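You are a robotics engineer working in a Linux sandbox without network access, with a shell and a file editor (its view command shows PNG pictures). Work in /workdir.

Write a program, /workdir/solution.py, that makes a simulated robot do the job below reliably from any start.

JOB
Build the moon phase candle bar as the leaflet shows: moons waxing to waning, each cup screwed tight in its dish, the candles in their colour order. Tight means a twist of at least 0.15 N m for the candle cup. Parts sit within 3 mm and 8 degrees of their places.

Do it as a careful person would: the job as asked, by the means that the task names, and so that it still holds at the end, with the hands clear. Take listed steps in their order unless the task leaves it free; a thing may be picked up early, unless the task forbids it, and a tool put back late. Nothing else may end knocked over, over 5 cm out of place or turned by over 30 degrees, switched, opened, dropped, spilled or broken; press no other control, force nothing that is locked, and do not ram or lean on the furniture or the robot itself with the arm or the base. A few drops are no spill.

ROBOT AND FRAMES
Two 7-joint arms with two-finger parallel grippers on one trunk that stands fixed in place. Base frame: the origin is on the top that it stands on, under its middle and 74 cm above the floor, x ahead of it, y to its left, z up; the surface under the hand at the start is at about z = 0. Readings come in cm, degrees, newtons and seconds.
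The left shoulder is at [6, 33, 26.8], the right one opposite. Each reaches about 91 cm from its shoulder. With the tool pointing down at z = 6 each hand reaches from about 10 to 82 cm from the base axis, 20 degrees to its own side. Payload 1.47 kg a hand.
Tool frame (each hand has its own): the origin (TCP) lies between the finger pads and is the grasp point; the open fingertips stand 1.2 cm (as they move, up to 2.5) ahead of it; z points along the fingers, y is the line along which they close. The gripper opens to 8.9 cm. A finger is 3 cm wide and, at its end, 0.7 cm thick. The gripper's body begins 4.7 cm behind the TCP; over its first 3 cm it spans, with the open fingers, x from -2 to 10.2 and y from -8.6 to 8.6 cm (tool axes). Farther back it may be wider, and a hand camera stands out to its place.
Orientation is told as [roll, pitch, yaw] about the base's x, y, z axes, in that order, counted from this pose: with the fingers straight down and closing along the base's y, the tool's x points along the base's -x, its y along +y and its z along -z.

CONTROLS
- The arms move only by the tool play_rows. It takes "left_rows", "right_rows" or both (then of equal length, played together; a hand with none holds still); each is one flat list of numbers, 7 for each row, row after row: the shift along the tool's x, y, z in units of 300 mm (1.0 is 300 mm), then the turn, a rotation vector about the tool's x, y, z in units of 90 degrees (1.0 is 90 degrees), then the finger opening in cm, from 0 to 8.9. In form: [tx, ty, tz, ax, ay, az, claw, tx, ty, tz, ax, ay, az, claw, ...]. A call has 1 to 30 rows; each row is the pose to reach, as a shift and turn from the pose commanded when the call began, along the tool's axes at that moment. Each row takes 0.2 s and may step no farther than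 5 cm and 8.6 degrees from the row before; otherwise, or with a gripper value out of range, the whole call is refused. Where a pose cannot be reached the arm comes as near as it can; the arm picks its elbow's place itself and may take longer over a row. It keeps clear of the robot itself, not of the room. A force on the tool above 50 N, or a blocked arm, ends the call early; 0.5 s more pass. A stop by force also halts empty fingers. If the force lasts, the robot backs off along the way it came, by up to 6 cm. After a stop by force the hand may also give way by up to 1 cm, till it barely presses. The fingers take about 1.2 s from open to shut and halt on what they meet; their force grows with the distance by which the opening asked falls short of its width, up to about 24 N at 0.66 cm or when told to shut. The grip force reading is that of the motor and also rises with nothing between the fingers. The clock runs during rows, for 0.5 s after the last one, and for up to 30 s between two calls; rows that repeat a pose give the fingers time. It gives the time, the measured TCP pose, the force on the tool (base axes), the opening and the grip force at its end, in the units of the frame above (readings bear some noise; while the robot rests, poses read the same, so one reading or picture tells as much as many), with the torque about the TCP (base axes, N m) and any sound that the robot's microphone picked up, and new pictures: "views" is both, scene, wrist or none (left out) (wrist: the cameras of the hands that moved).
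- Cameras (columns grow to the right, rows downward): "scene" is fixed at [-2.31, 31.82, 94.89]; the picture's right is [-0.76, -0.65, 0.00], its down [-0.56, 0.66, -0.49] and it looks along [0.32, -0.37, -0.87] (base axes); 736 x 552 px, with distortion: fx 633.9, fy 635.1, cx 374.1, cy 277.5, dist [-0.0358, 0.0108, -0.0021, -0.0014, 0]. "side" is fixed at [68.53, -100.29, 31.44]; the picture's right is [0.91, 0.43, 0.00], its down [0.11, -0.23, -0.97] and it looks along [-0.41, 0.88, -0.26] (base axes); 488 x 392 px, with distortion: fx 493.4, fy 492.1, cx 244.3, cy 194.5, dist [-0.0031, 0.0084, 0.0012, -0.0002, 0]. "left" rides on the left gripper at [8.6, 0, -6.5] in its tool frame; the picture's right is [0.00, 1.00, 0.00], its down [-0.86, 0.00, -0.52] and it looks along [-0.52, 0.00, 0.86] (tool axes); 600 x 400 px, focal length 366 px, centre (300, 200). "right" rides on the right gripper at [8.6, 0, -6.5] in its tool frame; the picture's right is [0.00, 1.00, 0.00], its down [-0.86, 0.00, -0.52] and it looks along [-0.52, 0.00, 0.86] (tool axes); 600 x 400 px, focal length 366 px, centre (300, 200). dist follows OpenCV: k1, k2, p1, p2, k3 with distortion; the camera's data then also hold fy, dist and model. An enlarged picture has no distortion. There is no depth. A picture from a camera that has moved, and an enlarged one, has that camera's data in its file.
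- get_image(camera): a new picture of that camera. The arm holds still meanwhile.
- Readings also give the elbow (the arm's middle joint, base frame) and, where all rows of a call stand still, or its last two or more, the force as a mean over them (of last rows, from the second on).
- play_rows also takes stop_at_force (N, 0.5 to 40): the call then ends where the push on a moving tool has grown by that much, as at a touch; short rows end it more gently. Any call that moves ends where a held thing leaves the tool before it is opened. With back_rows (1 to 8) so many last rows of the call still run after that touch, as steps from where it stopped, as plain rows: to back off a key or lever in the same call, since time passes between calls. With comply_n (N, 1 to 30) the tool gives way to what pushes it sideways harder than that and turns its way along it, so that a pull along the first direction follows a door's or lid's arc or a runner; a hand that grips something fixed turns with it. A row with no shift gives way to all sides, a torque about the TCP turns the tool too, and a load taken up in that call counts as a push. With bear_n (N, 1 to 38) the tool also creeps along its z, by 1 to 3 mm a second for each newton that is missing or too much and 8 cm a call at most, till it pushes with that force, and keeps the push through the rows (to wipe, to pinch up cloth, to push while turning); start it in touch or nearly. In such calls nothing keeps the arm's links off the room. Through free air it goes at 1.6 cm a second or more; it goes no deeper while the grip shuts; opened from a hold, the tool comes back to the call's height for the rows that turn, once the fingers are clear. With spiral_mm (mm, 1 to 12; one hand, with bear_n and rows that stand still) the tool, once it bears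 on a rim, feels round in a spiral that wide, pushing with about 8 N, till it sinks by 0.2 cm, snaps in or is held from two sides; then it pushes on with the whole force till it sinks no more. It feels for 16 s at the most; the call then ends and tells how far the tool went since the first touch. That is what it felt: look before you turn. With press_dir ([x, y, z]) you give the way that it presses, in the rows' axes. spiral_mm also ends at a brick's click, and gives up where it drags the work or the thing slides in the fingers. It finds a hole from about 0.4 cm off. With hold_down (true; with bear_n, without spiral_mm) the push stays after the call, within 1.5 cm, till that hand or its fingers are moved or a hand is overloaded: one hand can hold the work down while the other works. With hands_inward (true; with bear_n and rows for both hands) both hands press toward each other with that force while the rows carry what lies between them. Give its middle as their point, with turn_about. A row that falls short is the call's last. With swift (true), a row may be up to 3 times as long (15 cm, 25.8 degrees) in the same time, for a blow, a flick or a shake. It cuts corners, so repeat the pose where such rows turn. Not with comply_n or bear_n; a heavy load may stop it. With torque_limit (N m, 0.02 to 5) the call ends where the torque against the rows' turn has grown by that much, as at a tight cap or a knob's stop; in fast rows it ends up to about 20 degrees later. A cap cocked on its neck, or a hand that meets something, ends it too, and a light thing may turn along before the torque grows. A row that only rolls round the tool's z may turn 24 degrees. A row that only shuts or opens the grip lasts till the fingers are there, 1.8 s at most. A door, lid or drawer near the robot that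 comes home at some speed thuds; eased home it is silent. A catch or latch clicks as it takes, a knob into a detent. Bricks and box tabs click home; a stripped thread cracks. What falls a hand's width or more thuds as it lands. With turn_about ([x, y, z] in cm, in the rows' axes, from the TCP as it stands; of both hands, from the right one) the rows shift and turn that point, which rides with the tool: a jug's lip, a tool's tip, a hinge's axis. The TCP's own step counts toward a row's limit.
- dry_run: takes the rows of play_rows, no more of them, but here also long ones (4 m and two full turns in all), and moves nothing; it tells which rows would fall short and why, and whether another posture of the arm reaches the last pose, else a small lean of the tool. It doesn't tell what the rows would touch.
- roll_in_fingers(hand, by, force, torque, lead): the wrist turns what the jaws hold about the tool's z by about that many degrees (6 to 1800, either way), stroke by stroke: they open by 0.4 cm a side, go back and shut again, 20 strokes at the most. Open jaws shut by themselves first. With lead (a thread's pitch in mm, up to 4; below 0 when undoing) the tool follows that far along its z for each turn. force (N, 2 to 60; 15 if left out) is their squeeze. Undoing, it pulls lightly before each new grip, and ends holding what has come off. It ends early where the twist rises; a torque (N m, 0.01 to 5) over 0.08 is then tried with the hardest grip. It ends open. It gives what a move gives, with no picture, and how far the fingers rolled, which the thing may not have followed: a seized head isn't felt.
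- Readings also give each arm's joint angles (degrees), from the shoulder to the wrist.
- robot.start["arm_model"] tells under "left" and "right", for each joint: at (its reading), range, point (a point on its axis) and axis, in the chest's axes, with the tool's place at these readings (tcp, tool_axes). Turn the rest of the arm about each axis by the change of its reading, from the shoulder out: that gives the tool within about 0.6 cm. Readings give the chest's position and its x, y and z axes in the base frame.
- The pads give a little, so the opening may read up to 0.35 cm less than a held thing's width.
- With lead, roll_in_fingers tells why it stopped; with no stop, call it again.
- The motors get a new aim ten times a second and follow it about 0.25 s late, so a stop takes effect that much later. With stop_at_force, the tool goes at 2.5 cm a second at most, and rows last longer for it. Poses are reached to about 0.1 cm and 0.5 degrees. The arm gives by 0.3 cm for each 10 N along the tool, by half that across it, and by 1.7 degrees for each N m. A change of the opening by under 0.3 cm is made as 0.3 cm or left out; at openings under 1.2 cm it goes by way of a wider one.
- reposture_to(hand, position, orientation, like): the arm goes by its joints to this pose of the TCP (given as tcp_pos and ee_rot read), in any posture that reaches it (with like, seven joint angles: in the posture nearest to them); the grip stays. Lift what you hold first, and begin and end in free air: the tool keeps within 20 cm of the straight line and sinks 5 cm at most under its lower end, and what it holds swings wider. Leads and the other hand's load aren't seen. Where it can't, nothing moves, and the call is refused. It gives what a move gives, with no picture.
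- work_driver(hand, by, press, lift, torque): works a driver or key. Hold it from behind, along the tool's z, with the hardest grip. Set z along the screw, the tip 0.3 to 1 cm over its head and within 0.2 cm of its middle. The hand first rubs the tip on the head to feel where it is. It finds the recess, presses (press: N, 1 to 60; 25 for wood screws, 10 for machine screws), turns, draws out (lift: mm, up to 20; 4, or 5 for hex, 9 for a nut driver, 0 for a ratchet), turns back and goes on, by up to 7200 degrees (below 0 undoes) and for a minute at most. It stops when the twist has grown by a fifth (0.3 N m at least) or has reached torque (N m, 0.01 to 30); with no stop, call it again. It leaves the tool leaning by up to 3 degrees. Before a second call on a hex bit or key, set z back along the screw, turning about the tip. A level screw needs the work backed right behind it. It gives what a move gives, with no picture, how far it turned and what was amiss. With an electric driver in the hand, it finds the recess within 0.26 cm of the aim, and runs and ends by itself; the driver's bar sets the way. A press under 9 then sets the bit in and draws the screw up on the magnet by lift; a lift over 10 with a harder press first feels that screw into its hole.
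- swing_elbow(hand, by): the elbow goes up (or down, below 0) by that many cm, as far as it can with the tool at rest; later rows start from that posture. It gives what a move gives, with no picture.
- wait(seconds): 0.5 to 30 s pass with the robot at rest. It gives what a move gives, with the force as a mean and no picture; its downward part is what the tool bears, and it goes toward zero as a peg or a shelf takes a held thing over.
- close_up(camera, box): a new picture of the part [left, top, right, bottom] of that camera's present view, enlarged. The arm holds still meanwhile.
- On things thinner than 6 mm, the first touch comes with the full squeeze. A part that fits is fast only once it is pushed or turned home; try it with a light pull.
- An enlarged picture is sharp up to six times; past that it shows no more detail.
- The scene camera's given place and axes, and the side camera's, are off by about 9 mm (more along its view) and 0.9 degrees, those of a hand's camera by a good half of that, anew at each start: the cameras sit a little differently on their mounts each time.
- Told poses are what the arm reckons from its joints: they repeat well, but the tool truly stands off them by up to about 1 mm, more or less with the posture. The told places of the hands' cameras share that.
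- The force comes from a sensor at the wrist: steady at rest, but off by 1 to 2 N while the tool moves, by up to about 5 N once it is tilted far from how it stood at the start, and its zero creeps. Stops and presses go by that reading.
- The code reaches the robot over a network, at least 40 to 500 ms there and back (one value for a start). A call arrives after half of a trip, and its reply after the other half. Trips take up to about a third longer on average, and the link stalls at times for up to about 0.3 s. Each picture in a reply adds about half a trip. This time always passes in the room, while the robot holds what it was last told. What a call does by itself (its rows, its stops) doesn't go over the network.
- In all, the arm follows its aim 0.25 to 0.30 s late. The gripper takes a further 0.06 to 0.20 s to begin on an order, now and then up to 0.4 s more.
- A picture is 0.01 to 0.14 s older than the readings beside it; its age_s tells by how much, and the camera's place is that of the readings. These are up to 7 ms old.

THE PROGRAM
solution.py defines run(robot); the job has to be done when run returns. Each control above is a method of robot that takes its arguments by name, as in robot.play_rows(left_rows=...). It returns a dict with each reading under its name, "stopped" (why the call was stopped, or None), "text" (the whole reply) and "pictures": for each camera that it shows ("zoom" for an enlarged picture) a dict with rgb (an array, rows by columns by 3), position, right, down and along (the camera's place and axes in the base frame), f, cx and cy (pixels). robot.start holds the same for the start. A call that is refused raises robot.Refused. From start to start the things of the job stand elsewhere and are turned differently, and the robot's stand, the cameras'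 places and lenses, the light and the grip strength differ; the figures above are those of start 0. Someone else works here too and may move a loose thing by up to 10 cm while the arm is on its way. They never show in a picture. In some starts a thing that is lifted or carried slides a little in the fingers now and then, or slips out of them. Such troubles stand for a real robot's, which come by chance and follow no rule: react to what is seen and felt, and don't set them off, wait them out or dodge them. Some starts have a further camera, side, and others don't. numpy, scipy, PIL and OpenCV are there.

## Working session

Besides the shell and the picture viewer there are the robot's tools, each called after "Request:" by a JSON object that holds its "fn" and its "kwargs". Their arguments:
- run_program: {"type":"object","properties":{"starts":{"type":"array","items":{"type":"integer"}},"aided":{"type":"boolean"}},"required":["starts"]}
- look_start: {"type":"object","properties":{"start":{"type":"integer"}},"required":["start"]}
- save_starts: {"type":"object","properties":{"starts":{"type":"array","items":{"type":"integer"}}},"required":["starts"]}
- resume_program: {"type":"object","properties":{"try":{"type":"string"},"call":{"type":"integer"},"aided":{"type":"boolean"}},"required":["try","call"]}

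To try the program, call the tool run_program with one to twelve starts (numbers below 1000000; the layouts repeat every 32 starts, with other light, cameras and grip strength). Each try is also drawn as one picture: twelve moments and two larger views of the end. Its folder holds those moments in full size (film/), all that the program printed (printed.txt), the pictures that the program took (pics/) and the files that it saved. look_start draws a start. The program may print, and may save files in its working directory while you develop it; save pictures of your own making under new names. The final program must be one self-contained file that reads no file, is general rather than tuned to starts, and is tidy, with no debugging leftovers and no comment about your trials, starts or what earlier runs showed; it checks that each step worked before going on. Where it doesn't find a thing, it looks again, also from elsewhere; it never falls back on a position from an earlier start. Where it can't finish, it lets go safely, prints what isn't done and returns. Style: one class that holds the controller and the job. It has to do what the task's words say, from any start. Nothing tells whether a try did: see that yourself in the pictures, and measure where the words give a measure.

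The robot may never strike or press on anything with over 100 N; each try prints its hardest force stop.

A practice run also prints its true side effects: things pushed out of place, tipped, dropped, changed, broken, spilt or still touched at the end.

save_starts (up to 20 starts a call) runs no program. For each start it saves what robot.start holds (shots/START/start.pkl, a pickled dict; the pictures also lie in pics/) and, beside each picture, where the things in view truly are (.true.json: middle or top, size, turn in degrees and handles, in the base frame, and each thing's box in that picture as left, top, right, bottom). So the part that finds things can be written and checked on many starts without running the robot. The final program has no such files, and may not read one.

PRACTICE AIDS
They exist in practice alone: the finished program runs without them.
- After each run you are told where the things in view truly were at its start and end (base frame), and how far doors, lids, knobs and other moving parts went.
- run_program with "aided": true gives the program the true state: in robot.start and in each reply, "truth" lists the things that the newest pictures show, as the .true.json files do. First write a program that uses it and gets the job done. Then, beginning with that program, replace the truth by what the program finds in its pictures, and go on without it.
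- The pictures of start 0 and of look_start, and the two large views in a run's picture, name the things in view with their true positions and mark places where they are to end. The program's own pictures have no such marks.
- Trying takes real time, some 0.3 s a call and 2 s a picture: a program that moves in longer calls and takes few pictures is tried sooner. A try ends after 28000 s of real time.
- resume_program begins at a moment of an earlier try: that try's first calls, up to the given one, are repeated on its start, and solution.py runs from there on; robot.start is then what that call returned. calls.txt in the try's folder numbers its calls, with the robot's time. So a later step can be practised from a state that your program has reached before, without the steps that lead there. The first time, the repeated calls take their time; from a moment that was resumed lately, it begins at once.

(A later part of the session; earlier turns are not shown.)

```bash
cd /workdir; cat src/c_vision.py src/d_stock.py
```

```text
    # ------------------------------------------------------------------ pictures

    def look(self, arm):
        picture = self.call('get_image', camera=arm.name)['pictures'][arm.name]
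        return self.make_view(arm, picture, self.pose(arm), self.width(arm))

    def make_view(self, arm, picture, tool, opening):
        self.view_count += 1
        view = SimpleNamespace(arm=arm, tool=tool, opening=opening, load=arm.load, rgb=picture['rgb'], f=picture['f'],
                               centre=np.array([picture['cx'], picture['cy']]) - 0.5, number=self.view_count)
        return self.unmasked(view)

    @staticmethod
    def camera(view):
        return view.tool @ view.arm.mount

    def project(self, view, points, camera=None):
        seen = apply(inverse(self.camera(view) if camera is None else camera), points)
        return view.f * seen[..., :2] / np.maximum(seen[..., 2:], 0.01) + view.centre

    def locate(self, view, pixel, height):
        """Where the ray through a pixel meets that height."""
        camera = self.camera(view)
        ray = camera[:3, :3] @ [*(pixel - view.centre), view.f]
        return camera[:3, 3] + ray * (height - camera[2, 3]) / ray[2]

    @staticmethod
    def chroma(view):
        """Red and blue against green, as logarithms."""
        logs = np.log(cv2.GaussianBlur(view.rgb.astype(np.float32), (0, 0), 0.8) + 4)
        return logs[..., 0] - logs[..., 1], logs[..., 2] - logs[..., 1]

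    def learn_table_colour(self, arm, views):
        red, blue = np.concatenate([np.array(self.chroma(view))[:, :260] for view in views], 1)
        counts, reds, blues = np.histogram2d(red.ravel(), blue.ravel(), [np.arange(0.08, 0.5, 0.01), np.arange(-0.18, 0.2, 0.01)])
        i, j = np.unravel_index(cv2.GaussianBlur(counts, (0, 0), 2).argmax(), counts.shape)
        arm.table_colour = np.float32([reds[i], blues[j]])

    def feature(self, view, name):
        """How much each pixel looks like that, from 0 to 1; colours are taken relative to the table's."""
        key = view.number, name
        if key not in self.features:
            red, blue = np.array(self.chroma(view)) - view.arm.table_colour[:, None, None]
            light = cv2.GaussianBlur(view.rgb.astype(np.float32).mean(2), (0, 0), 0.6) / 255
            makers = {
                'table': lambda: ramp(red, -0.14, -0.08) * ramp(red, 0.32, 0.24) * ramp(abs(blue), 0.14, 0.07),
                'grey': lambda: ramp(red, -0.04, -0.18) * ramp(red, -0.45, -0.35) * ramp(abs(blue), 0.25, 0.15),
                'wood': lambda: ramp(light, 0.55, 0.4) * ramp(blue, -0.02, -0.1) * ramp(blue, -0.6, -0.45),
                'gold': lambda: ramp(blue, -0.4, -0.8) * ramp(red, -0.35, -0.2) * ramp(red, 0.7, 0.5),
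                'brass': lambda: ramp(blue, -0.15, -0.55) * ramp(red, -0.35, -0.2),
                'yellow': lambda: ramp(blue, -0.55, -1.1) * ramp(red, -0.35, -0.2) * ramp(red, 0.3, 0.15),
                'green': lambda: ramp(red, -0.2, -0.5) * ramp(blue, 0.1, -0.1),
                'red': lambda: ramp(red, 0.3, 0.8),
                'blue': lambda: ramp(blue, 0.08, 0.35),
                'dark': lambda: 1 - 2 * light,
                'light': lambda: 2 * light}
            self.features = dict(list(self.features.items())[-35:])
            self.features[key] = makers[name]().astype(np.float32)
        return self.features[key]

    def render(self, view, pose, shape, size=None, corner=(0, 0)):
        """The silhouette of a shape, which is a list of convex pieces."""
        mask = np.zeros(view.rgb.shape[:2] if size is None else size, np.uint8)
        to_camera = inverse(self.camera(view)) @ pose
        for piece in shape:
            points = apply(to_camera, piece)
            if points[:, 2].min() > 1:
                pixels = np.clip(view.f * points[:, :2] / points[:, 2:] + view.centre - corner, -4000, 4000)
                cv2.fillConvexPoly(mask, cv2.convexHull(np.int32(np.rint(16 * pixels))), 1, cv2.LINE_8, 4)
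        return mask

    def unmasked(self, view):
        """The view with all pixels counted as visible that the robot does not cover."""
        hidden = self.render(view, view.tool, [lattice(*box, 1000) for box in finger_boxes(view.opening)])
        slack = 41 if view.arm.mount is CAMERA_MOUNT else 9
        hidden = cv2.dilate(hidden, np.ones((slack, slack))) | self.render(view, np.eye(4), self.uprights)
        return SimpleNamespace(**{**vars(view), 'visible': 1 - hidden})

    def cover(self, view, parts):
        """The pixels that these parts take up, with a margin."""
        mask = np.zeros(view.rgb.shape[:2], np.uint8)
        for part in parts:
            mask |= self.render(view, part.pose, part.body)
        return cv2.dilate(mask, np.ones((9, 9)))

    def masked(self, view, parts=()):
        """The view without the pixels of these parts and of the hand's load."""
        held = [moved(view.load, view.tool @ view.load.pose)] if view.load else []
        return SimpleNamespace(**{**vars(view), 'visible': view.visible * (1 - self.cover(view, [*parts, *held]))})

    @staticmethod
    def sample(image, pixels):
        pixels = np.float32(np.clip(pixels, -100, 2000))
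        return cv2.remap(np.asarray(image, np.float32), pixels[..., 0], pixels[..., 1], cv2.INTER_LINEAR, borderValue=0)

    def mosaic(self, views, name, height, known=()):
        """A feature on the map's cells at that height, as the mean over the views; known parts count as bare table."""
        total, count = np.zeros(MAP_SHAPE, np.float32), np.zeros(MAP_SHAPE, np.float32)
        for view in views:
            seen = cv2.transform(MAP_POINTS, (inverse(self.camera(view)) @ shift(z=height - 1))[:3])
            pixels = view.f * seen[..., :2] / np.maximum(seen[..., 2:], 0.01) + np.float32(view.centre)
            weight = self.sample(view.visible, pixels)
            image = np.where(self.cover(view, known), np.float32(name == 'table'), self.feature(view, name))
            total += weight * self.sample(image, pixels)
            count += weight
        return total / np.maximum(count, 1)

    # ------------------------------------------------------------------ fitting shapes

    def edge_marks(self, view, pose, piece, name, reach):
        """Points on a convex piece's outline, the pixels where the picture shows them, and the outline's normals."""
        corners = self.project(view, apply(pose, piece))
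        order = cv2.convexHull(np.float32(corners), returnPoints=False)[:, 0]
        starts, ends = piece[order], piece[np.roll(order, -1)]
        ways = corners[np.roll(order, -1)] - corners[order]
        lengths = np.linalg.norm(ways, axis=1) + 1e-9
        travelled = np.r_[0, np.cumsum(np.minimum(lengths, 3000))]
        spots = np.arange(1.5, travelled[-1], max(3, travelled[-1] / 200))
        side = np.searchsorted(travelled, spots) - 1
        share = (spots - travelled[side]) / np.diff(travelled)[side]
        points = starts[side] + share[:, None] * (ends - starts)[side]
        normals = (ways[:, ::-1] * [1, -1] / lengths[:, None])[side]
        pixels = self.project(view, apply(pose, points))
        steps = np.arange(-reach - 1, reach + 1.01, 0.5)
        across = pixels[:, None] + steps[:, None] * normals[:, None]
        if not len(points):
            return points, pixels, normals, np.zeros(0, bool)
        profile = self.sample(self.feature(view, name), across)
        drop = profile[:, :-4] - profile[:, 4:]
        peak = drop[:, 1:-1].argmax(1) + 1
        before, top, after = (drop[np.arange(len(peak)), peak + i] for i in (-1, 0, 1))
        offset = steps[peak + 2] + 0.25 * np.clip((before - after) / (before - 2 * top + after - 1e-6), -2, 2)
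        shown = (self.sample(view.visible, across).min(1) > 0.9) & (apply(pose, points)[:, 2] > 0.03)
        sharp = (top > (0.06 if name in ('dark', 'light') else 0.15)) & (top >= before) & (top >= after)
        return points[shown], (pixels + offset[:, None] * normals)[shown], normals[shown], sharp[shown]

    def align(self, views, pose, pieces, reaches, slack=(1, 1, 0, 0, 0, 10), calibrate=False):
        """Fits a pose to the edges of (piece, feature) pairs; gives it and the share of the edges that agree.

        slack bounds the shifts and turns along the pose's axes. With calibrate, the camera's mount is fitted too.
        """
        arm = views[0].arm
        slack = np.r_[slack, np.repeat([0.5, 0.15], 3) * calibrate]
        free = np.flatnonzero(slack)
        start, mount, state = pose, arm.mount, np.zeros(len(free))

        def changed(values):
            change = np.zeros(12)
            change[free] = values
            return start @ shift(*change[:3]) @ turn(*change[3:6]), mount @ shift(*change[6:9]) @ turn(*change[9:])

        def misfits(values, marks):
            moved, mounted = changed(values)
            return np.concatenate([((self.project(view, apply(moved, points), view.tool @ mounted if calibrate else None)
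                                     - pixels) * normals).sum(1) for view, (points, pixels, normals) in zip(views, marks)])

        for reach in reaches:
            found = [[np.concatenate(column) for column in
                      zip(*[self.edge_marks(view, pose, piece, name, reach) for piece, name in pieces])] for view in views]
            marks = [[column[each[3]] for column in each[:3]] for each in found]
            state = least_squares(lambda values: np.r_[misfits(values, marks), values / slack[free]], state,
                                  loss='cauchy' if reach < 4 else 'soft_l1', f_scale=0.25 * reach, max_nfev=8).x
            pose = changed(state)[0]
            if calibrate:
                arm.mount = changed(state)[1]
        return pose, (abs(misfits(state, marks)) < 1.2).sum() / max(50, sum(len(each[3]) for each in found))

    def match(self, view, pose, shape, name, radius):
        """Slides a shape over the picture, up to that far; gives the best contrast (0 to 1) and the pose there."""
        points = apply(pose, np.vstack(shape))
        middle, pixels = points.mean(0), self.project(view, points)
        scale = view.f / np.linalg.norm(middle - self.camera(view)[:3, 3])
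        rim, reach = max(2, round(0.35 * scale)), round(radius * scale)
        corner = np.floor(pixels.min(0)).astype(int) - rim - 2
        size = np.ceil(pixels.max(0)).astype(int) + rim + 3 - corner
        if size.max() > 700 or abs(corner).max() > 900:
            return 0.0, pose
        inside = self.render(view, pose, shape, size[::-1], corner)
        outside = cv2.dilate(inside, cv2.getStructuringElement(cv2.MORPH_ELLIPSE, (2 * rim + 1,) * 2)) - inside
        window = np.float32([[1, 0, reach - corner[0]], [0, 1, reach - corner[1]]])
        seen, image = (cv2.warpAffine(each, window, tuple(int(n) for n in size + 2 * reach), flags=cv2.INTER_NEAREST)
                       for each in (view.visible, self.feature(view, name)))
        seen = np.float32(seen)
        within, beside = (cv2.matchTemplate(image * seen, mask, cv2.TM_CCORR)
                          / np.maximum(cv2.matchTemplate(seen, mask, cv2.TM_CCORR), least * mask.sum() + 1)
                          for mask, least in ((np.float32(inside), 0.6), (np.float32(outside), 0.3)))
        _, score, _, best = cv2.minMaxLoc(within - beside)
        moved = self.locate(view, self.project(view, middle) + best - reach, middle[2])
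        return score, shift(*(moved - middle)) @ pose

    # ------------------------------------------------------------------ the bar and the cameras

    def bar_pieces(self):
        pieces = [(BAR, 'dark')]
        pieces += [(apply(slot, SLOT_HOLE), 'dark') for i, slot in enumerate(SLOTS) if ('moon', i) not in self.done]
        pieces += [(apply(stud, STUD), 'gold') for i, stud in enumerate(STUDS) if ('cup', i) not in self.done]
        pieces += [(apply(stud, DISH_RIM), 'light') for i, stud in enumerate(STUDS) if ('dish', i) in self.done]
        return pieces + [(apply(PLACES[key].pose, PLACES[key].shape[0]), 'gold') for key in self.done if key[0] == 'cup']

    @staticmethod
    def spot(yaws, layers):
        """The flat pose at which (map, region) pairs agree best; a region tells which local x, y belong to it."""
        offsets = np.dstack([*(np.indices((101, 101)) - 49.5) * 2 * CELL, np.zeros((101, 101))])
        best = 0.0, np.eye(4)
        for yaw in yaws:
            x, y, _ = apply(turn(z=-yaw), offsets).transpose(2, 0, 1)
            response = np.mean([cv2.filter2D(chart[::2, ::2], -1, np.float32(region(x, y) / region(x, y).sum()))
                                for chart, region in layers], 0)
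            _, score, _, (column, row) = cv2.minMaxLoc(response)
            if score > best[0]:
                best = score, shift(*MAP_ORIGIN + 2 * CELL * np.array([row, column]) - CELL) @ turn(z=yaw)
        return best

    def spot_bar(self, views):
        """A dark oblong with the table round it; it may come out turned end for end."""
        contrast = self.mosaic(views, 'wood', BAR_TOP) - self.mosaic(views, 'table', BAR_TOP)
        return self.spot(range(0, 180, 2), [
            (contrast, lambda x, y: (abs(x) < 21) & (abs(y) < 5.8)),
            (-contrast, lambda x, y: abs(np.maximum(abs(x) - 21, abs(y) - 5.8) - 1) < 1)])

    def spot_leaflet(self, views):
        """The middle of the leaflet's lower edge, with x pointing the way it leans."""
        contrast = self.mosaic(views, 'grey', 0) - self.mosaic(views, 'table', 0)
        return self.spot(range(-60, 61, 2), [
            (contrast, lambda x, y: (abs(x - 2) < 2) & (abs(y) < 21)),
            (-contrast, lambda x, y: (abs(x + 1) < 1) & (abs(y) < 21)),
            (-contrast, lambda x, y: (abs(x - 1) < 1) & (abs(abs(y) - 22) < 1))])

    def orient_bar(self, views, pose):
        """Of the two ways round, the one that puts the slots on the dark spots."""
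        def darkness(candidate):
            spots = apply(candidate, [slot[:3, 3] for slot in SLOTS])[None]
            total = 0.0
            for view in views:
                pixels = self.project(view, spots)
                light = self.feature(view, 'light')
                hollow = cv2.morphologyEx(light, cv2.MORPH_BLACKHAT, np.ones((25, 25)))
                total += (self.sample(cv2.dilate(hollow, np.ones((9, 9))), pixels) * self.sample(view.visible, pixels)).sum()
            return total

        return max(pose, pose @ turn(z=180), key=darkness)

    def calibrate(self, views, pose):
        """Fits the mount of the camera that took these views, and the bar's pose with it."""
        pose, _ = self.align(views, pose, self.bar_pieces()[:1], (30, 18, 10, 6), (3, 3, 0, 0, 0, 10), True)
        return self.align(views, self.orient_bar(views, pose), self.bar_pieces(), (6, 4, 3, 2, 2), calibrate=True)

    # ------------------------------------------------------------------ finding the parts

    def floor(self, points):
        """The height of what lies under these points: the bar or the table."""
        local = apply(inverse(self.bar), points)[..., :2]
        return BAR_TOP * ((local > BAR.min(0)[:2]) & (local < BAR.max(0)[:2])).all(-1)

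    def peaks(self, views, name, heights, radius, least, ground):
        """Places on the ground given where a feature stands out in a round patch at these heights."""
        chart = np.mean([self.mosaic(views, name, height, self.parts + self.placed()) for height in heights], 0)
        distance = CELL * np.hypot(*np.indices((41, 41)) - 20)
        patch, ring = distance <= radius, abs(distance - radius - 1.2) < 0.6
        response = cv2.filter2D(chart, -1, np.float32(patch / patch.sum() - ring / ring.sum()))
        self.paint(response, apply(self.leaflet, lattice((0, 60), (-21, 21), (0, 0), 60)), 0)
        tops = (response * ground > least) & (response >= cv2.dilate(response, np.uint8(distance <= 2)))
        return [shift(*MAP_ORIGIN + CELL * cell) for cell in np.argwhere(tops)]

    def best_views(self, views, point, count=5):
        """The nearest views that show the surroundings of a point."""
        def rank(view):
            shown = self.sample(view.visible, self.project(view, point + circle(2.0)[None])).mean()
            return np.linalg.norm(self.camera(view)[:3, 3] - point) / (shown ** 3 + 1e-6)

        return [view for view in sorted(views, key=rank)[:count] if rank(view) < 130]

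    def rate(self, views, part, radius):
        """The part moved to where the views show it best, with the mean contrast as its score."""
        scores, poses = zip(*[self.match(view, part.pose, part.shape, part.colour, radius) for view in views])
        found = moved(part, np.average(poses, 0, np.maximum(scores, 0.01) ** 2))
        found.score = np.mean(scores)
        return found

    def recognise(self, views, guesses, radius, yaws=()):
        """The guess that the views bear out best, after turning the better ones by the yaws, one after another."""
        rated = sorted((self.rate(views, guess, radius) for guess in guesses), key=lambda part: -part.score)
        for yaw in yaws:
            rated = [max([self.rate(views, moved(part, yawed(part.pose, angle)), 0.4) for angle in (0, -yaw, yaw)],
                         key=lambda part: part.score) for part in rated[:3]]
        return max(rated, key=lambda part: part.score)

    def lacking(self, kind, sort=None):
        """How many such parts are still wanted that are neither in a hand nor in the stock."""
        def count(parts):
            return sum(part.kind == kind and sort in (None, part.sort) for part in parts if part)

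        return count(PLACES.values()) - count(self.placed() + self.parts + [arm.load for arm in self.arms])

    def adopt(self, views, spots, guesses, yaws=(), least=0.42):
        """Tries the guesses at each spot and adds the clearest finds to the stock, as far as they are wanted."""
        found = []
        for spot in spots:
            rivals = [moved(guess, spot @ guess.pose) for guess in guesses]
            near = self.best_views(views, middle(rivals[0]))
            if near:
                found.append(self.recognise(near, rivals, 1.0, yaws))
        for part in sorted(found, key=lambda part: -part.score):
            alone = all(np.linalg.norm(middle(part) - middle(other)) > 2.3 for other in self.parts + self.placed())
            if part.score > least and alone and self.lacking(part.kind, part.sort if part.kind == 'candle' else None) > 0:
                self.parts.append(part)

    def take_stock(self, views):
        """Finds the loose parts, and maps whatever else is not bare table."""
        self.parts = []
        bare = cv2.blur(self.mosaic(views, 'table', RACK_TOP), (17, 17))
        for colour in COLOURS:
            if self.lacking('candle', colour):
                spots = self.peaks(views, colour, [3, 6, 9], 0.6, 0.25, bare < 0.4)
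                self.adopt(views, spots, [make_part('candle', colour, shift(z=0.6))])
        if self.lacking('moon'):
            guesses = [make_part('moon', phase, shift(z=RACK_TOP) @ turn(z=yaw) @ shift(x=-lean))
                       for phase, lean in zip(PHASES, (1.0, 0.8, 0.4, 0)) for yaw in range(0, 360, 30)]
            self.adopt(views, self.peaks(views, 'gold', [2.5, 4, 5.5], 0.9, 0.12, bare < 0.4), guesses, (10, 4))
        for floor, least in (0, 0.6), (BAR_TOP, 0.45):
            ground = self.floor(MAP_POINTS) == floor
            if self.lacking('cup'):
                spots = self.peaks(views, 'gold', [floor + 1.2], 1.2, 0.2, ground)
                self.adopt(views, spots, self.cup_guesses(shift(z=floor)), (7,), 0.5)
            if self.lacking('dish'):
                spots = self.peaks(views, 'grey', [floor + 1.1], 2.5, least / 2, ground)
                self.adopt(views, spots, [make_part('dish', None, shift(z=floor))], (), least)
        self.map_clutter(views)

    def map_clutter(self, views):
        """What is not seen to be bare table counts as high as a box, but as low as a rack round racked parts."""
        bar = SimpleNamespace(pose=self.bar, body=[BAR])
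        leaflet = SimpleNamespace(pose=self.leaflet, body=[np.vstack([lattice((0, 20), (-21, 21), (0, 0), 50),
                                                                      lattice((16, 16), (-21, 21), (29, 29), 50)])])
        bare = self.mosaic(views, 'table', 1.0, self.parts + self.placed() + [bar, leaflet])
        self.paint(bare, apply(self.bar, block(44, 14, 0, 0)), 1)
        heights = np.full(MAP_SHAPE, 4.6, np.float32)
        for part in self.parts:
            if part.kind in ('moon', 'candle') and standing(part):
                self.paint(heights, apply(part.pose, circle(5.5)), BAR_TOP)
                self.paint(bare, apply(part.pose, block(6, 4.6, 0, 0) if part.kind == 'moon' else circle(2.6)), 0)
        self.clutter = heights * cv2.morphologyEx(np.uint8(bare < 0.4), cv2.MORPH_OPEN, np.ones((3, 3)))
        self.map_obstacles()
```

```bash
cd /workdir; cat src/e_survey.py; cat off.py; cat dev/log.py; cat lg.sh; cat res.py; cat tmp/ed.py
```

```text
    # ------------------------------------------------------------------ looking round

    def look_from(self, arm, choices):
        """One view for each (poses, penalties) pair of which the arm can reach a pose."""
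        views = []
        for poses, penalties in choices:
            try:
                self.go(arm, poses, penalties)
                views.append(self.look(arm))
            except Setback:
                continue
        if not views:
            raise Setback(f'the {arm.name} arm cannot get up to look')
        return views

    def sweep(self, arm):
        """Views from high up, all round the arm's column; no two sweeps running look from the same places."""
        arm.sweeps += 1
        stations = [(95, 34), (60, 46), (28, 36), (0, 48), (-30, 40), (-65, 38)]
        if arm.sweeps % 2 == 0:
            stations = [(115, 40), (75, 33), (42, 50), (10, 35), (-20, 52), (-50, 34)]
        if not arm.parked:
            stations.reverse()
        return self.look_from(arm, [([self.around(arm, heading + aside, reach, 42, 18) for aside in (0, -8, 8)], [0, 1, 1])
                                    for heading, reach in stations])

    def circle_bar(self, arm=None):
        """Views of the bar from all sides and from two heights; by the arm at work if none is given."""
        arm = arm or min(self.arms, key=lambda arm: arm.parked)
        places, outward = np.arange(-18, 19, 6), bearing(self.bar[:3, 3] - arm.shoulder)
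        return self.look_from(arm, [([hand_pose(apply(self.bar, [x, 0, (15, 26)[k % 2]]), outward + 45 * k - 157) for x in places],
                                     0.05 * abs(places - (-12, 12, 12, -12)[k % 4])) for k in range(8)])

    def get_bearings(self):
        """Finds the bar and the leaflet, calibrates the hand cameras and takes stock."""
        self.clutter[:] = 15
        self.clutter[self.cells([52, 0])[0]:] = 30
        self.map_obstacles()
        self.park(self.arms[1])
        views = []
        for _ in range(3):
            for arm in self.arms:
                views += self.sweep(arm)
                self.learn_table_colour(arm, [view for view in views if view.arm is arm])
            (bar_score, bar), (leaflet_score, leaflet) = self.spot_bar(views), self.spot_leaflet(views)
            if min(bar_score, leaflet_score) > 0.4:
                break
        else:
            raise Setback('the bar or the leaflet is not in sight')
        self.bar, self.leaflet = bar, leaflet
        self.clutter[:] = 11.7
        self.map_obstacles()
        fits = []
        for arm in self.arms[::-1]:
            views += self.circle_bar(arm)
            fits.append(self.calibrate(self.best_views([view for view in views if view.arm is arm], self.bar[:3, 3], 11), self.bar))
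        self.bar, agreement = max(fits, key=lambda fit: fit[1])
        if agreement < 0.3:
            raise Setback('the cameras cannot be calibrated on the bar')
        views = [self.unmasked(view) for view in views]
        self.leaflet = self.spot_leaflet(views)[1]
        self.take_stock(views)

    def survey(self):
        """Looks over the whole table afresh, and once more from elsewhere if a part is missing."""
        views = []
        for _ in range(2):
            for arm in sorted(self.arms, key=lambda arm: arm.parked):
                views += self.sweep(arm)
            views += self.circle_bar()
            try:
                self.sight_bar(self.best_views(views, self.bar[:3, 3], 4))
            except Setback:
                bar = self.spot_bar(views)[1]
                bar = max(bar, bar @ turn(z=180), key=lambda pose: pose[:3, 0] @ self.bar[:3, 0])
                self.sight_bar(self.best_views(views, bar[:3, 3], 4), bar)
            self.take_stock(views)
            if not any(self.lacking(kind) for kind in WIDTHS):
                break

    def peer(self, arm, part, azimuths):
        """A slanting view of a part from one of these sides."""
        point, poses, penalties = middle(part), [], []
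        for azimuth, aside, tilt, back in product(azimuths, (0, -20, 20), (-22, -8), (10, 17)):
            poses.append(hand_pose(point, azimuth + aside, tilt) @ shift(z=-back))
            sight = np.linspace(point, (poses[-1] @ arm.mount)[:3, 3], 20)[3:]
            hidden = self.room(np.c_[sight, np.ones(len(sight))]).min() < 0
            penalties.append(3 * hidden + 0.05 * abs(aside) + 0.05 * tilt + 0.05 * back)
        self.go(arm, poses, np.array(penalties))
        return self.look(arm)

    def sight(self, views, guesses, radius, yaws=()):
        """The best of the guesses, fitted closely to the views."""
        part = self.recognise(views, guesses, radius, yaws)
        if part.score < 0.45:
            raise Setback(f'the {part.kind} is not where it was')
        outline = [np.vstack(part.shape[1:]), part.shape[0]] if part.kind == 'moon' else part.shape
        flat = shift(*part.pose[:3, 3]) @ turn(z=bearing(part.pose[:3, 1]) - 90)
        pieces = [(apply(inverse(flat) @ part.pose, piece), part.colour) for piece in outline]
        fitted, _ = self.align(views, flat, pieces, (3, 2, 2), (0.3, 0.3, 0, 0, 0, 3 * bool(yaws)))
        return moved(part, fitted @ inverse(flat) @ part.pose)

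    def square_with_rack(self, view, pose):
        """A moon's pose turned so that the rack's edges run along it. Taken askew, it would jam and lift the rack."""
        grid = np.dstack(np.meshgrid(np.arange(-7, 7, 0.1), np.arange(-3.5, 3.5, 0.04), 0))

        def straightness(candidate):
            pixels = self.project(view, apply(candidate, grid))
            shown = self.sample(view.visible, pixels) > 0.99
            steps = np.diff(self.sample(self.feature(view, 'table'), pixels), axis=0) * (shown[1:] & shown[:-1])
            return (steps.sum(1) ** 2).sum()

        return max((pose @ turn(z=yaw) for yaw in sorted(np.arange(-10, 10.1, 0.5), key=abs)), key=straightness)

    @staticmethod
    def cup_guesses(spot):
        poses = [shift(z=1.2) @ turn(z=yaw) @ turn(y=90) for yaw in range(0, 180, 20)] + [shift(z=1.55)]
        return [make_part('cup', None, spot @ pose) for pose in poses]

    def thread_shows(self, view, pose):
        """Whether the end of a cup that the pose's z points to has only the small hole, not the wide, dark socket."""
        centres = lattice((-0.3, 0.3), (-0.3, 0.3), (1.55, 1.55), 0.05)[:, None]
        inner, face = (np.median(self.sample(self.feature(view, 'light'), self.project(view, apply(pose, centres + circle(radius)))), 1)
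                       for radius in (0.52, 0.97))
        return (inner > 0.56 * face).all()

    def inspect_cup(self, arm, cup):
        """Settles how a cup rests and which end is the socket.

        From one side alone, a standing cup and one that lies along the line of sight look alike.
        """
        views, sides = [], range(0, 360, 45) if standing(cup) else bearing(cup.pose[:3, 2]) + np.array([90, 270])
        for _ in range(4):
            views.append(self.peer(arm, cup, sides))
            cup = self.sight(views, self.cup_guesses(shift(*cup.pose[:2, 3], self.floor(middle(cup)))), 1.5, (7, 3))
            eye = (inverse(cup.pose) @ self.camera(views[-1]))[:3, 3]
            if len(views) > 1 and abs(eye[2]) - 1.55 > 0.38 * np.linalg.norm(eye):
                near_end = cup.pose @ turn(y=180 * (eye[2] < 0))
                return moved(cup, near_end @ turn(y=180 * self.thread_shows(views[-1], near_end)))
            across = bearing(self.camera(views[0])[:3, 3] - middle(cup)) + 90
            doubtful = standing(cup) or (len(views) == 1 and abs(eye[2]) > abs(eye[1]))
            sides = (across if doubtful else bearing(cup.pose[:3, 2])) + np.array([0, 180])
        raise Setback('neither end of the cup can be seen')

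    def inspect_moon(self, arm, moon):
        """Settles a moon's phase by its face."""
        view = self.peer(arm, moon, bearing(moon.pose[:3, 1]) + np.array([0, 180]))
        return self.sight([view], [make_part('moon', phase, moon.pose @ turn(z=yaw)) for phase in MOONS for yaw in (0, 180)], 1.5)

    def inspect(self, part):
        """Takes a closer look at a moon or a cup that is known only from afar."""
        if part.known or part.kind not in ('moon', 'cup'):
            return
        self.map_obstacles()
        arms = sorted(self.arms, key=lambda arm: abs(np.linalg.norm((arm.shoulder - middle(part))[:2]) - 35) + 12 * arm.parked)
        for arm in arms:
            try:
                found = self.inspect_moon(arm, part) if part.kind == 'moon' else self.inspect_cup(arm, part)
                return vars(part).update(vars(found), known=True)
            except Setback:
                if arm is arms[-1]:
                    raise

    def sight_bar(self, views, guess=None):
        """Corrects the bar's pose; feeling for a hole may have dragged it a little."""
        guess = self.bar if guess is None else guess
        tall = [PLACES[key] for key in self.done if key[0] in ('moon', 'candle')]
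        best, most = None, 0.4
        for offset in [np.zeros(3), *circle(0.5, number=6), *circle(1.0, number=10), *circle(1.6, number=14)] if views else []:
            start = guess @ shift(*offset)
            clear = [self.masked(view, [moved(part, start @ part.pose) for part in tall]) for view in views]
            bar, agreement = self.align(clear, start, self.bar_pieces(), (8, 4, 2))
            if agreement > most and abs(rotvec(inverse(guess) @ bar)[2]) < 6:
                best, most = self.align(clear, bar, self.bar_pieces()[1:], (3, 2), (0.3, 0.3, 0, 0, 0, 1))[0], agreement
            if most > 0.65:
                break
        if best is None:
            raise Setback('the bar is not where it was')
        self.bar = best
import glob,pickle,sys,time,os
sys.path.insert(0,'/workdir')
src=''.join(open(f).read() for f in sorted(glob.glob('/workdir/src/[a-z]_*.py')))
open('/workdir/tmp/built.py','w').write(src)
exec(compile(src,'/workdir/tmp/built.py','exec'))
from truth import truth
from vm import mont
np.set_printoptions(precision=2,suppress=True,linewidth=200)

class Fake:
    Refused=Exception
    def __init__(s,n): s.start=pickle.load(open(f'/workdir/shots/{n%32}/start.pkl','rb'))
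def load(run,n):
    c=CandleBar(Fake(n)); V=[]
    for v in pickle.load(open(f'/workdir/runs/{run}_start{n}/views.pkl','rb')):
        w=c.make_view(c.arms[HANDS.index(v['hand'])],v,v['tool'],v['opening']); w.tag=v['tag']; V.append(w)
    for a in c.arms: c.learn_table_colour(a,[v for v in V if v.arm is a and v.tag=='s'])
    return c,V
def yaw(p): return bearing(p[:3,0])
def draw(c,v,pose,pieces,im=None,col=(0,255,0),sc=1):
    im=cv2.resize(v.rgb,None,fx=sc,fy=sc,interpolation=cv2.INTER_CUBIC) if im is None else im
    for p in pieces:
        p=p[0] if isinstance(p,tuple) else p
        uv=np.clip((c.project(v,apply(pose,p))+.5)*sc-.5,-4000,4000)
        cv2.polylines(im,[cv2.convexHull(np.int32(uv*16))],True,col,1,cv2.LINE_AA,4)
    return im
def load2(run,n,tags=None):
    D=pickle.load(open(f'/workdir/runs/{run}_start{n}/views.pkl','rb')); c=CandleBar(Fake(n if n%32<22 else 0)); V=[]
    for a,m,col in zip(c.arms,D['mounts'],D['colours']): a.mount,a.table_colour=m,col
    c.leaflet=D['leaflet']; c.clutter=D['clutter'].astype(np.float32)
    for v in D['views']:
        if tags and v['tag'] not in tags: continue
        v=dict(v,rgb=cv2.imdecode(v['rgb'],1)); w=c.make_view(c.arms[HANDS.index(v['hand'])],v,v['tool'],v['opening'])
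        w.load=v['load'] and make_part(*v['load'])
        for k in ('tag','n','step','bar','done','truth','parts'): setattr(w,k,v[k])
        w.found=v.get('found'); V.append(w)
    return c,V
def marks(c,v,pose,pieces,reach,im,sc):
    for p,name in pieces:
        pts,px,nm,sh=c.edge_marks(v,pose,p,name,reach)
        for u,s in zip(px,sh): cv2.circle(im,tuple(int(x) for x in (u+.5)*sc),1,(255,255,0) if s else (255,0,0),-1)
    return im
import zlib,re
def state(run,n,call,D=None):
    D=D or pickle.load(open(f'/workdir/runs/{run}_start{n}/views.pkl','rb'))
    c=CandleBar.__new__(CandleBar); c.misses=[]; c.features={}; c.view_count=0; c.random=np.random.default_rng(0); vars(c).update(pickle.loads(zlib.decompress(D['states'][call]))); c.robot=Fake(0); c.map_obstacles(); [setattr(a,'guard',COLUMN_GUARD + [[[*a.shoulder[:2], 0, 0]]]) for a in c.arms]; return c
def loglines(run,n): return open(f'/workdir/runs/{run}_start{n}/log.txt').read().split('\n')
def desc(P): return '(%.0f,%.0f,%.0f az%.0f t%.0f)'%(*P[:3,3],bearing(P[:3,0]+1e-9*P[:3,2]),np.degrees(np.arcsin(P[2,0])))


import pickle, time, sys, traceback, zlib, base64
class Dev(CandleBar):
    saved, lines, n, step, states = [], [], 0, None, {}
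    def snapshot(self):
        d = {k: v for k, v in vars(self).items() if k not in ('robot', 'levels', 'truth', 'features')}
        d['reading'] = {k: v for k, v in self.reading.items() if k not in ('pictures', 'truth')}
        self.states[self.n] = zlib.compress(pickle.dumps(d))
    def fit(self, arm, key):
        self.snapshot(); self.log('SNAP fit'); return super().fit(arm, key)
    def survey(self):
        self.snapshot(); self.log('SNAP survey'); return super().survey()
    def log(self, *a, show=False):
        s = '%d t%.0f %s ' % (self.n, self.reading['t'], self.step or '') + ' '.join(str(np.round(x, 2).tolist()) if isinstance(x, (np.ndarray, float, np.floating)) else str(x) for x in a)
        self.lines.append(s)
        if show: print(s)
    def call(self, control, **k):
        try: r = super().call(control, **k)
        except self.robot.Refused as e:
            self.log('REFUSED', control, str(e)[:150]); raise
        self.n += 1
        if r.get('truth'): self.truth = r['truth']
        if r.get('stopped'):
            h = k.get('hand') or ('left' if 'left_rows' in k else 'right')
            self.log('stopped', control, r['stopped'][:70], np.array(r[h + '_tcp_pos']), 'F', np.array(r[h + '_ft_force']), 'w', r[h + '_grip_width'])
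        if 'spiral_mm' in k: self.log('spiral text', [l[:200] for l in r['text'].split('\n') if not l.startswith(('left', 'right', 'chest', 't:', 'truth'))])
        snd = [l for l in r['text'].split('\n') if l.startswith('sound')]
        if snd: self.log(snd[0])
        if control == 'roll_in_fingers': self.log([l for l in r['text'].split('\n') if l.startswith(('fingers rolled', 'strokes'))], np.array(r[k['hand'] + '_tcp_pos']), 'q', np.round(r[k['hand'] + '_joint angles']).astype(int))
        return r
    def look(self, arm):
        self.truth = None
        v = super().look(arm)
        self.saved.append(dict(rgb=cv2.imencode('.png', v.rgb)[1], f=v.f, cx=v.centre[0] + .5, cy=v.centre[1] + .5, tool=v.tool, hand=arm.name, opening=v.opening,
            tag=sys._getframe(1).f_code.co_name, n=self.n, step=self.step, load=arm.load and (arm.load.kind, arm.load.sort, arm.load.pose), bar=self.bar, done=set(self.done), truth=self.truth,
            parts=[(p.kind, p.sort, p.pose) for p in self.parts]))
        return v
    def calibrate(self, views, pose):
        r = super().calibrate(views, pose); self.log('calibrated', views[0].arm.name, len(views), 'agree', r[1], r[0][:2, 3], bearing(r[0][:3, 0])); return r
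    def take_stock(self, views):
        t = time.time(); super().take_stock(views)
        self.log('stock', len(views), '%.0fs' % (time.time() - t), ' '.join('%s%s(%.0f,%.0f)%d' % (p.kind[:2], (p.sort or '')[:2], *middle(p)[:2], 100 * p.score) for p in self.parts))
    def sight(self, views, guesses, radius, yaws=()):
        try: p = super().sight(views, guesses, radius, yaws)
        except Setback: self.log('sight failed', self.recognise(views, guesses, radius, yaws).score); raise
        self.saved[-1]['found'] = (p.kind, p.sort, p.pose)
        self.log('sight', sys._getframe(1).f_code.co_name, p.kind, p.sort, p.pose[:3, 3], 'ax', p.pose[:3, 2], 'd', (p.pose - guesses[0].pose)[:2, 3], 'score', self.rate(views, p, .3).score); return p
    def sight_bar(self, views, guess=None):
        b = self.bar
        try: super().sight_bar(views, guess)
        except Setback: self.log('BAR FAILED'); raise
        d = inverse(b) @ self.bar
        self.saved[-1]['found'] = self.bar
        self.log('bar d', d[:2, 3], bearing(d[:3, 0]))
    def blocked(self, arm, joints, why):
        self.log('BLOCKED', arm.name, why, self.joints(arm).round().astype(int), '->', joints.round().astype(int)); self.snapshot(); return super().blocked(arm, joints, why)
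    def press(self, arm, seat, **k):
        h = super().press(arm, seat, **k); self.log('press', k, h, 'off', (self.pose(arm) - seat)[:2, 3]); return h
    def shows(self, views, key):
        self.log('shows', key, np.array([self.rate([v], self.target(key), .3).score for v in views])); return super().shows(views, key)
    def stage(self, part, t):
        self.log('stage to', t.goals[0][:3, 3], 'ax', t.goals[0][:3, 2]); return super().stage(part, t)
    def put_back(self, arm):
        self.log('put back'); return super().put_back(arm)
    def take(self, part, t):
        self.log('take', t.arm.name, part.kind, part.sort, 'cost', t.cost, 'tilt', np.degrees(np.arcsin(t.grasp[2, 0])), 'q', t.posture.round().astype(int))
        super().take(part, t); self.log('held w', self.width(t.arm))
        if EXTRA: self.look(t.arm)
    def lower(self, arm, seat, depth):
        h = super().lower(arm, seat, depth); self.log('lower', h, 'F', np.array(self.reading[arm.name + '_ft_force'])); return h
    def find_way(self, arm, joints):
        w = super().find_way(arm, joints)
        if len(w) > 1: self.log('vias', len(w) - 1)
        return w
    def place(self, key):
        self.step = '%s%d' % key; self.snapshot(); self.log('SNAP real %.0f' % (time.time() - T0))
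        if time.time() - T0 > LIMIT: raise RuntimeError('dev limit')
        try: return super().place(key)
        except Setback as e: self.log('SETBACK', e); raise
    def review(self):
        self.step = 'review'; self.snapshot(); self.log('SNAP review'); return super().review()
EXTRA = False
LIMIT = 5400
PATIENCE = 12
STATE = None
T0 = time.time()
def job(c):
    try: c.build()
    except Exception: print(traceback.format_exc()[-500:])
    c.finish()
def run(robot):
    t = time.time()
    if STATE:
        c = Dev.__new__(Dev); vars(c).update(misses=[], stale=False, features={}, view_count=0, random=np.random.default_rng(0)); vars(c).update(pickle.loads(zlib.decompress(base64.b64decode(STATE)))); c.robot = robot
        if 'left_tcp_pos' in robot.start: c.reading = robot.start
        for a in c.arms: a.guard = COLUMN_GUARD + [[[*a.shoulder[:2], 0, 0]]]
        c.map_obstacles(); Dev.get_bearings = lambda self: None
    else: c = Dev(robot)
    c.patience = PATIENCE
    try: job(c)
    except Exception: print(traceback.format_exc()[-500:])
    print('done', len(c.done), 'calls', c.n, 't', c.reading['t'], 'real %.0f' % (time.time() - t), 'cpu %.0f' % time.process_time(), 'MB', __import__('resource').getrusage(0).ru_maxrss // 1024)
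    open('log.txt', 'w').write('\n'.join(c.lines) + '\n')
    pickle.dump(dict(states=c.states, views=c.saved, mounts=[a.mount for a in c.arms], colours=[getattr(a, 'table_colour', None) for a in c.arms], leaflet=c.leaflet, clutter=c.clutter.astype(np.float16)), open('views.pkl', 'wb'))
#!/bin/bash
# usage: lg.sh run start step-regex
grep -E " ($3) " runs/$1_start$2/log.txt | grep -v "the force on the tool changed\|SNAP fit\|REFUSED" | sed 's/stopped play_rows stopped in row//; s/ None / /; s/inspect_/i_/; s/, /,/g' | cut -c1-${4:-170}
# usage: res.py run start call [job file]
import sys,pickle,base64,subprocess
D=pickle.load(open(f'/workdir/runs/{sys.argv[1]}_start{sys.argv[2]}/views.pkl','rb'))
s=open('/workdir/dev/log.py').read()+'\nSTATE = %r\n'%base64.b64encode(D['states'][int(sys.argv[3])]).decode()
if len(sys.argv)>4: s+=open(sys.argv[4]).read()
open('/workdir/tmp/tail.py','w').write(s); subprocess.run(['/workdir/build.sh','tmp/tail.py'])
def sub(f,a,b,n=1):
    s=open(f).read(); assert s.count(a)>=1,(f,a); 
    if n==1: assert s.count(a)==1,(f,a,s.count(a))
    open(f,'w').write(s.replace(a,b))
B='/workdir/src/b_control.py'; F='/workdir/src/f_job.py'; A='/workdir/src/a_head.py'; C='/workdir/src/c_vision.py'; D='/workdir/src/d_stock.py'; E='/workdir/src/e_survey.py'
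```

```bash
cd /workdir; ./lg.sh 050 22 "cup2" 200 | head -40; echo ======; ./lg.sh 050 29 "cup3" 220 | head -40
```

```text
484 t1083 cup2 SNAP real 2256
484 t1083 cup2 vias 1
492 t1096 cup2 sight i_cup cup [40.17,-22.81,1.2] ax [0.99,0.17,0.0] d [-0.01,-0.09] score 0.85
492 t1096 cup2 vias 1
495 t1104 cup2 sight i_cup cup [40.14,-22.7,1.2] ax [0.99,0.16,0.0] d [-0.03,0.11] score 0.87
495 t1104 cup2 stage to [54.0,-54.0,1.2] ax [-0.5,0.87,0.0]
495 t1104 cup2 take right cup cost 3.49 tilt 0.0 q [17,-8,0,151,0,38,7]
496 t1107 cup2 vias 1
500 t1112 cup2 sight take cup [40.02,-22.82,1.2] ax [0.98,0.22,0.0] d [-0.12,-0.13] score 0.86
504 t1122 cup2 held w 2.38
504 t1122 cup2 vias 2
510 t1133 cup2 lower -0.02 F [0.7,0.3,0.4]
514 t1140 cup2 sight i_cup cup [53.67,-54.17,1.2] ax [0.0,1.0,0.0] d [-0.33,-0.17] score 0.89
516 t1142 cup2 sight i_cup cup [53.71,-54.06,1.2] ax [-0.04,1.0,0.0] d [0.04,0.11] score 0.88
516 t1142 cup2 stage to [54.0,-54.0,1.55] ax [0.0,0.0,1.0]
516 t1142 cup2 take right cup cost 2.73 tilt -35.0 q [-43,43,5,81,23,81,40]
520 t1149 cup2 sight take cup [53.75,-53.94,1.2] ax [0.06,-1.0,-0.0] d [0.03,0.12] score 0.84
524 t1159 cup2 held w 2.38
524 t1159 cup2 vias 1
530 t1171 cup2 lower -0.08 F [0.4,-0.2,0.3]
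532 t1174 cup2 vias 1
536 t1181 cup2 sight i_cup cup [54.13,-54.11,1.55] ax [0.0,0.0,1.0] d [0.13,-0.11] score 0.86
538 t1184 cup2 sight i_cup cup [54.15,-54.06,1.55] ax [0.0,0.0,1.0] d [0.02,0.05] score 0.85
538 t1184 cup2 take right cup cost 2.71 tilt 0.0 q [-24,19,0,113,0,48,6]
542 t1188 cup2 sight take cup [54.02,-53.99,1.55] ax [0.0,0.0,1.0] d [-0.13,0.07] score 0.86
546 t1198 cup2 held w 2.21
546 t1198 cup2 vias 2
554 t1211 cup2 bar d [0.0,-0.13] 0.03
556 t1216 cup2 lower 0.41 F [0.2,-0.4,-1.0]
557 t1219 cup2 press {} -0.01 off [-0.0,0.02]
559 t1283 cup2 ['fingers rolled: 540.0','strokes: 7'] [21.2,-25.45,6.97] q [-48,-28,57,162,-142,-40,122]
560 t1345 cup2 stopped roll_in_fingers the arm was blocked (hand on something outside); the commanded pose is [21.34,-25.38,6.78] F [0.9,0.2,0.0] w 3.46
560 t1345 cup2 ['fingers rolled: 420.0','strokes: 8'] [21.34,-25.38,6.78] q [-51,-23,61,160,-146,-39,68]
565 t1353 cup2 SETBACK the cup neither tightens nor comes off
567 t1357 cup2 SNAP survey
611 t1413 cup2 bar d [0.06,-0.11] 1.13
611 t1413 cup2 stock 20 4s cagr(34,-21)62 caye(34,-16)67 care(34,-27)69 cabl(34,-11)75 cu(30,-65)73
652 t1473 cup2 bar d [-0.01,-0.06] -0.09
652 t1473 cup2 stock 40 10s cagr(34,-21)68 caye(34,-16)69 care(34,-27)76 cabl(34,-11)86 cu(30,-65)74
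652 t1473 cup2 SNAP real 3291
======
491 t1240 cup3 SNAP real 2644
491 t1240 cup3 vias 1
497 t1253 cup3 sight i_cup cup [46.46,-46.51,1.2] ax [0.98,0.22,0.0] d [0.13,0.12] score 0.86
499 t1256 cup3 sight i_cup cup [46.48,-46.51,1.2] ax [0.98,0.22,0.0] d [0.01,0.0] score 0.86
499 t1256 cup3 stage to [50.0,-56.0,1.2] ax [-0.87,0.5,0.0]
499 t1256 cup3 take right cup cost 1.32 tilt -25.0 q [-25,-7,5,155,55,17,96]
503 t1261 cup3 sight take cup [46.54,-46.45,1.2] ax [0.96,0.29,0.0] d [0.06,0.06] score 0.87
506 t1268 cup3 SETBACK the cup is not in the hand
508 t1272 cup3 SNAP survey
508 t1272 cup3 vias 1
539 t1323 cup3 vias 1
552 t1340 cup3 bar d [-0.03,-0.02] -0.12
552 t1340 cup3 stock 20 4s cagr(34,-11)65 caye(34,-6)59 care(34,-16)64 cabl(35,-0)73 cu(41,-44)75
552 t1340 cup3 SNAP real 2823
556 t1356 cup3 sight i_cup cup [41.34,-43.71,1.2] ax [-0.81,0.59,0.0] d [0.11,0.05] score 0.87
558 t1362 cup3 sight i_cup cup [41.19,-43.65,1.2] ax [-0.82,0.57,0.0] d [-0.14,0.06] score 0.88
558 t1362 cup3 stage to [34.0,-54.0,1.2] ax [1.0,0.0,0.0]
558 t1362 cup3 take right cup cost 7.87 tilt -0.0 q [-16,-6,0,148,0,38,109]
559 t1368 cup3 vias 1
563 t1375 cup3 sight take cup [41.25,-43.82,1.2] ax [0.8,-0.6,-0.0] d [0.06,-0.17] score 0.9
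567 t1386 cup3 held w 2.99
571 t1395 cup3 lower 0.08 F [0.1,-1.0,0.0]
575 t1400 cup3 sight i_cup cup [34.16,-53.95,1.2] ax [1.0,0.0,0.0] d [0.16,0.05] score 0.89
577 t1403 cup3 sight i_cup cup [34.03,-53.93,1.2] ax [1.0,-0.01,0.0] d [-0.13,0.02] score 0.88
577 t1403 cup3 stage to [26.0,-52.0,1.55] ax [0.0,0.0,1.0]
577 t1403 cup3 take right cup cost 4.53 tilt -35.0 q [-23,23,-2,112,-13,78,-17]
581 t1411 cup3 sight take cup [33.97,-54.03,1.2] ax [1.0,0.04,0.0] d [-0.06,-0.1] score 0.81
585 t1422 cup3 held w 2.35
590 t1433 cup3 lower -0.1 F [-0.1,-0.5,0.5]
592 t1437 cup3 vias 1
595 t1443 cup3 sight i_cup cup [26.12,-52.03,1.55] ax [0.0,0.0,1.0] d [0.12,-0.03] score 0.85
597 t1446 cup3 sight i_cup cup [26.12,-51.99,1.55] ax [0.0,0.0,1.0] d [0.0,0.04] score 0.85
597 t1446 cup3 take right cup cost 3.31 tilt 0.0 q [-43,-28,0,164,0,44,2]
601 t1451 cup3 sight take cup [26.13,-51.99,1.55] ax [0.0,0.0,1.0] d [0.01,0.01] score 0.86
605 t1462 cup3 held w 2.41
605 t1462 cup3 vias 2
614 t1475 cup3 bar d [0.03,-0.02] 0.03
616 t1482 cup3 lower 0.05 F [-0.8,-1.2,-0.9]
618 t1516 cup3 stopped roll_in_fingers the arm has no room for the strokes [16.6,-24.64,6.89] F [-0.6,-1.1,0.6] w 2.32
618 t1516 cup3 ['fingers rolled: 31.0','strokes: 3'] [16.6,-24.64,6.89] q [104,-31,-44,169,144,-40,-4]
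```

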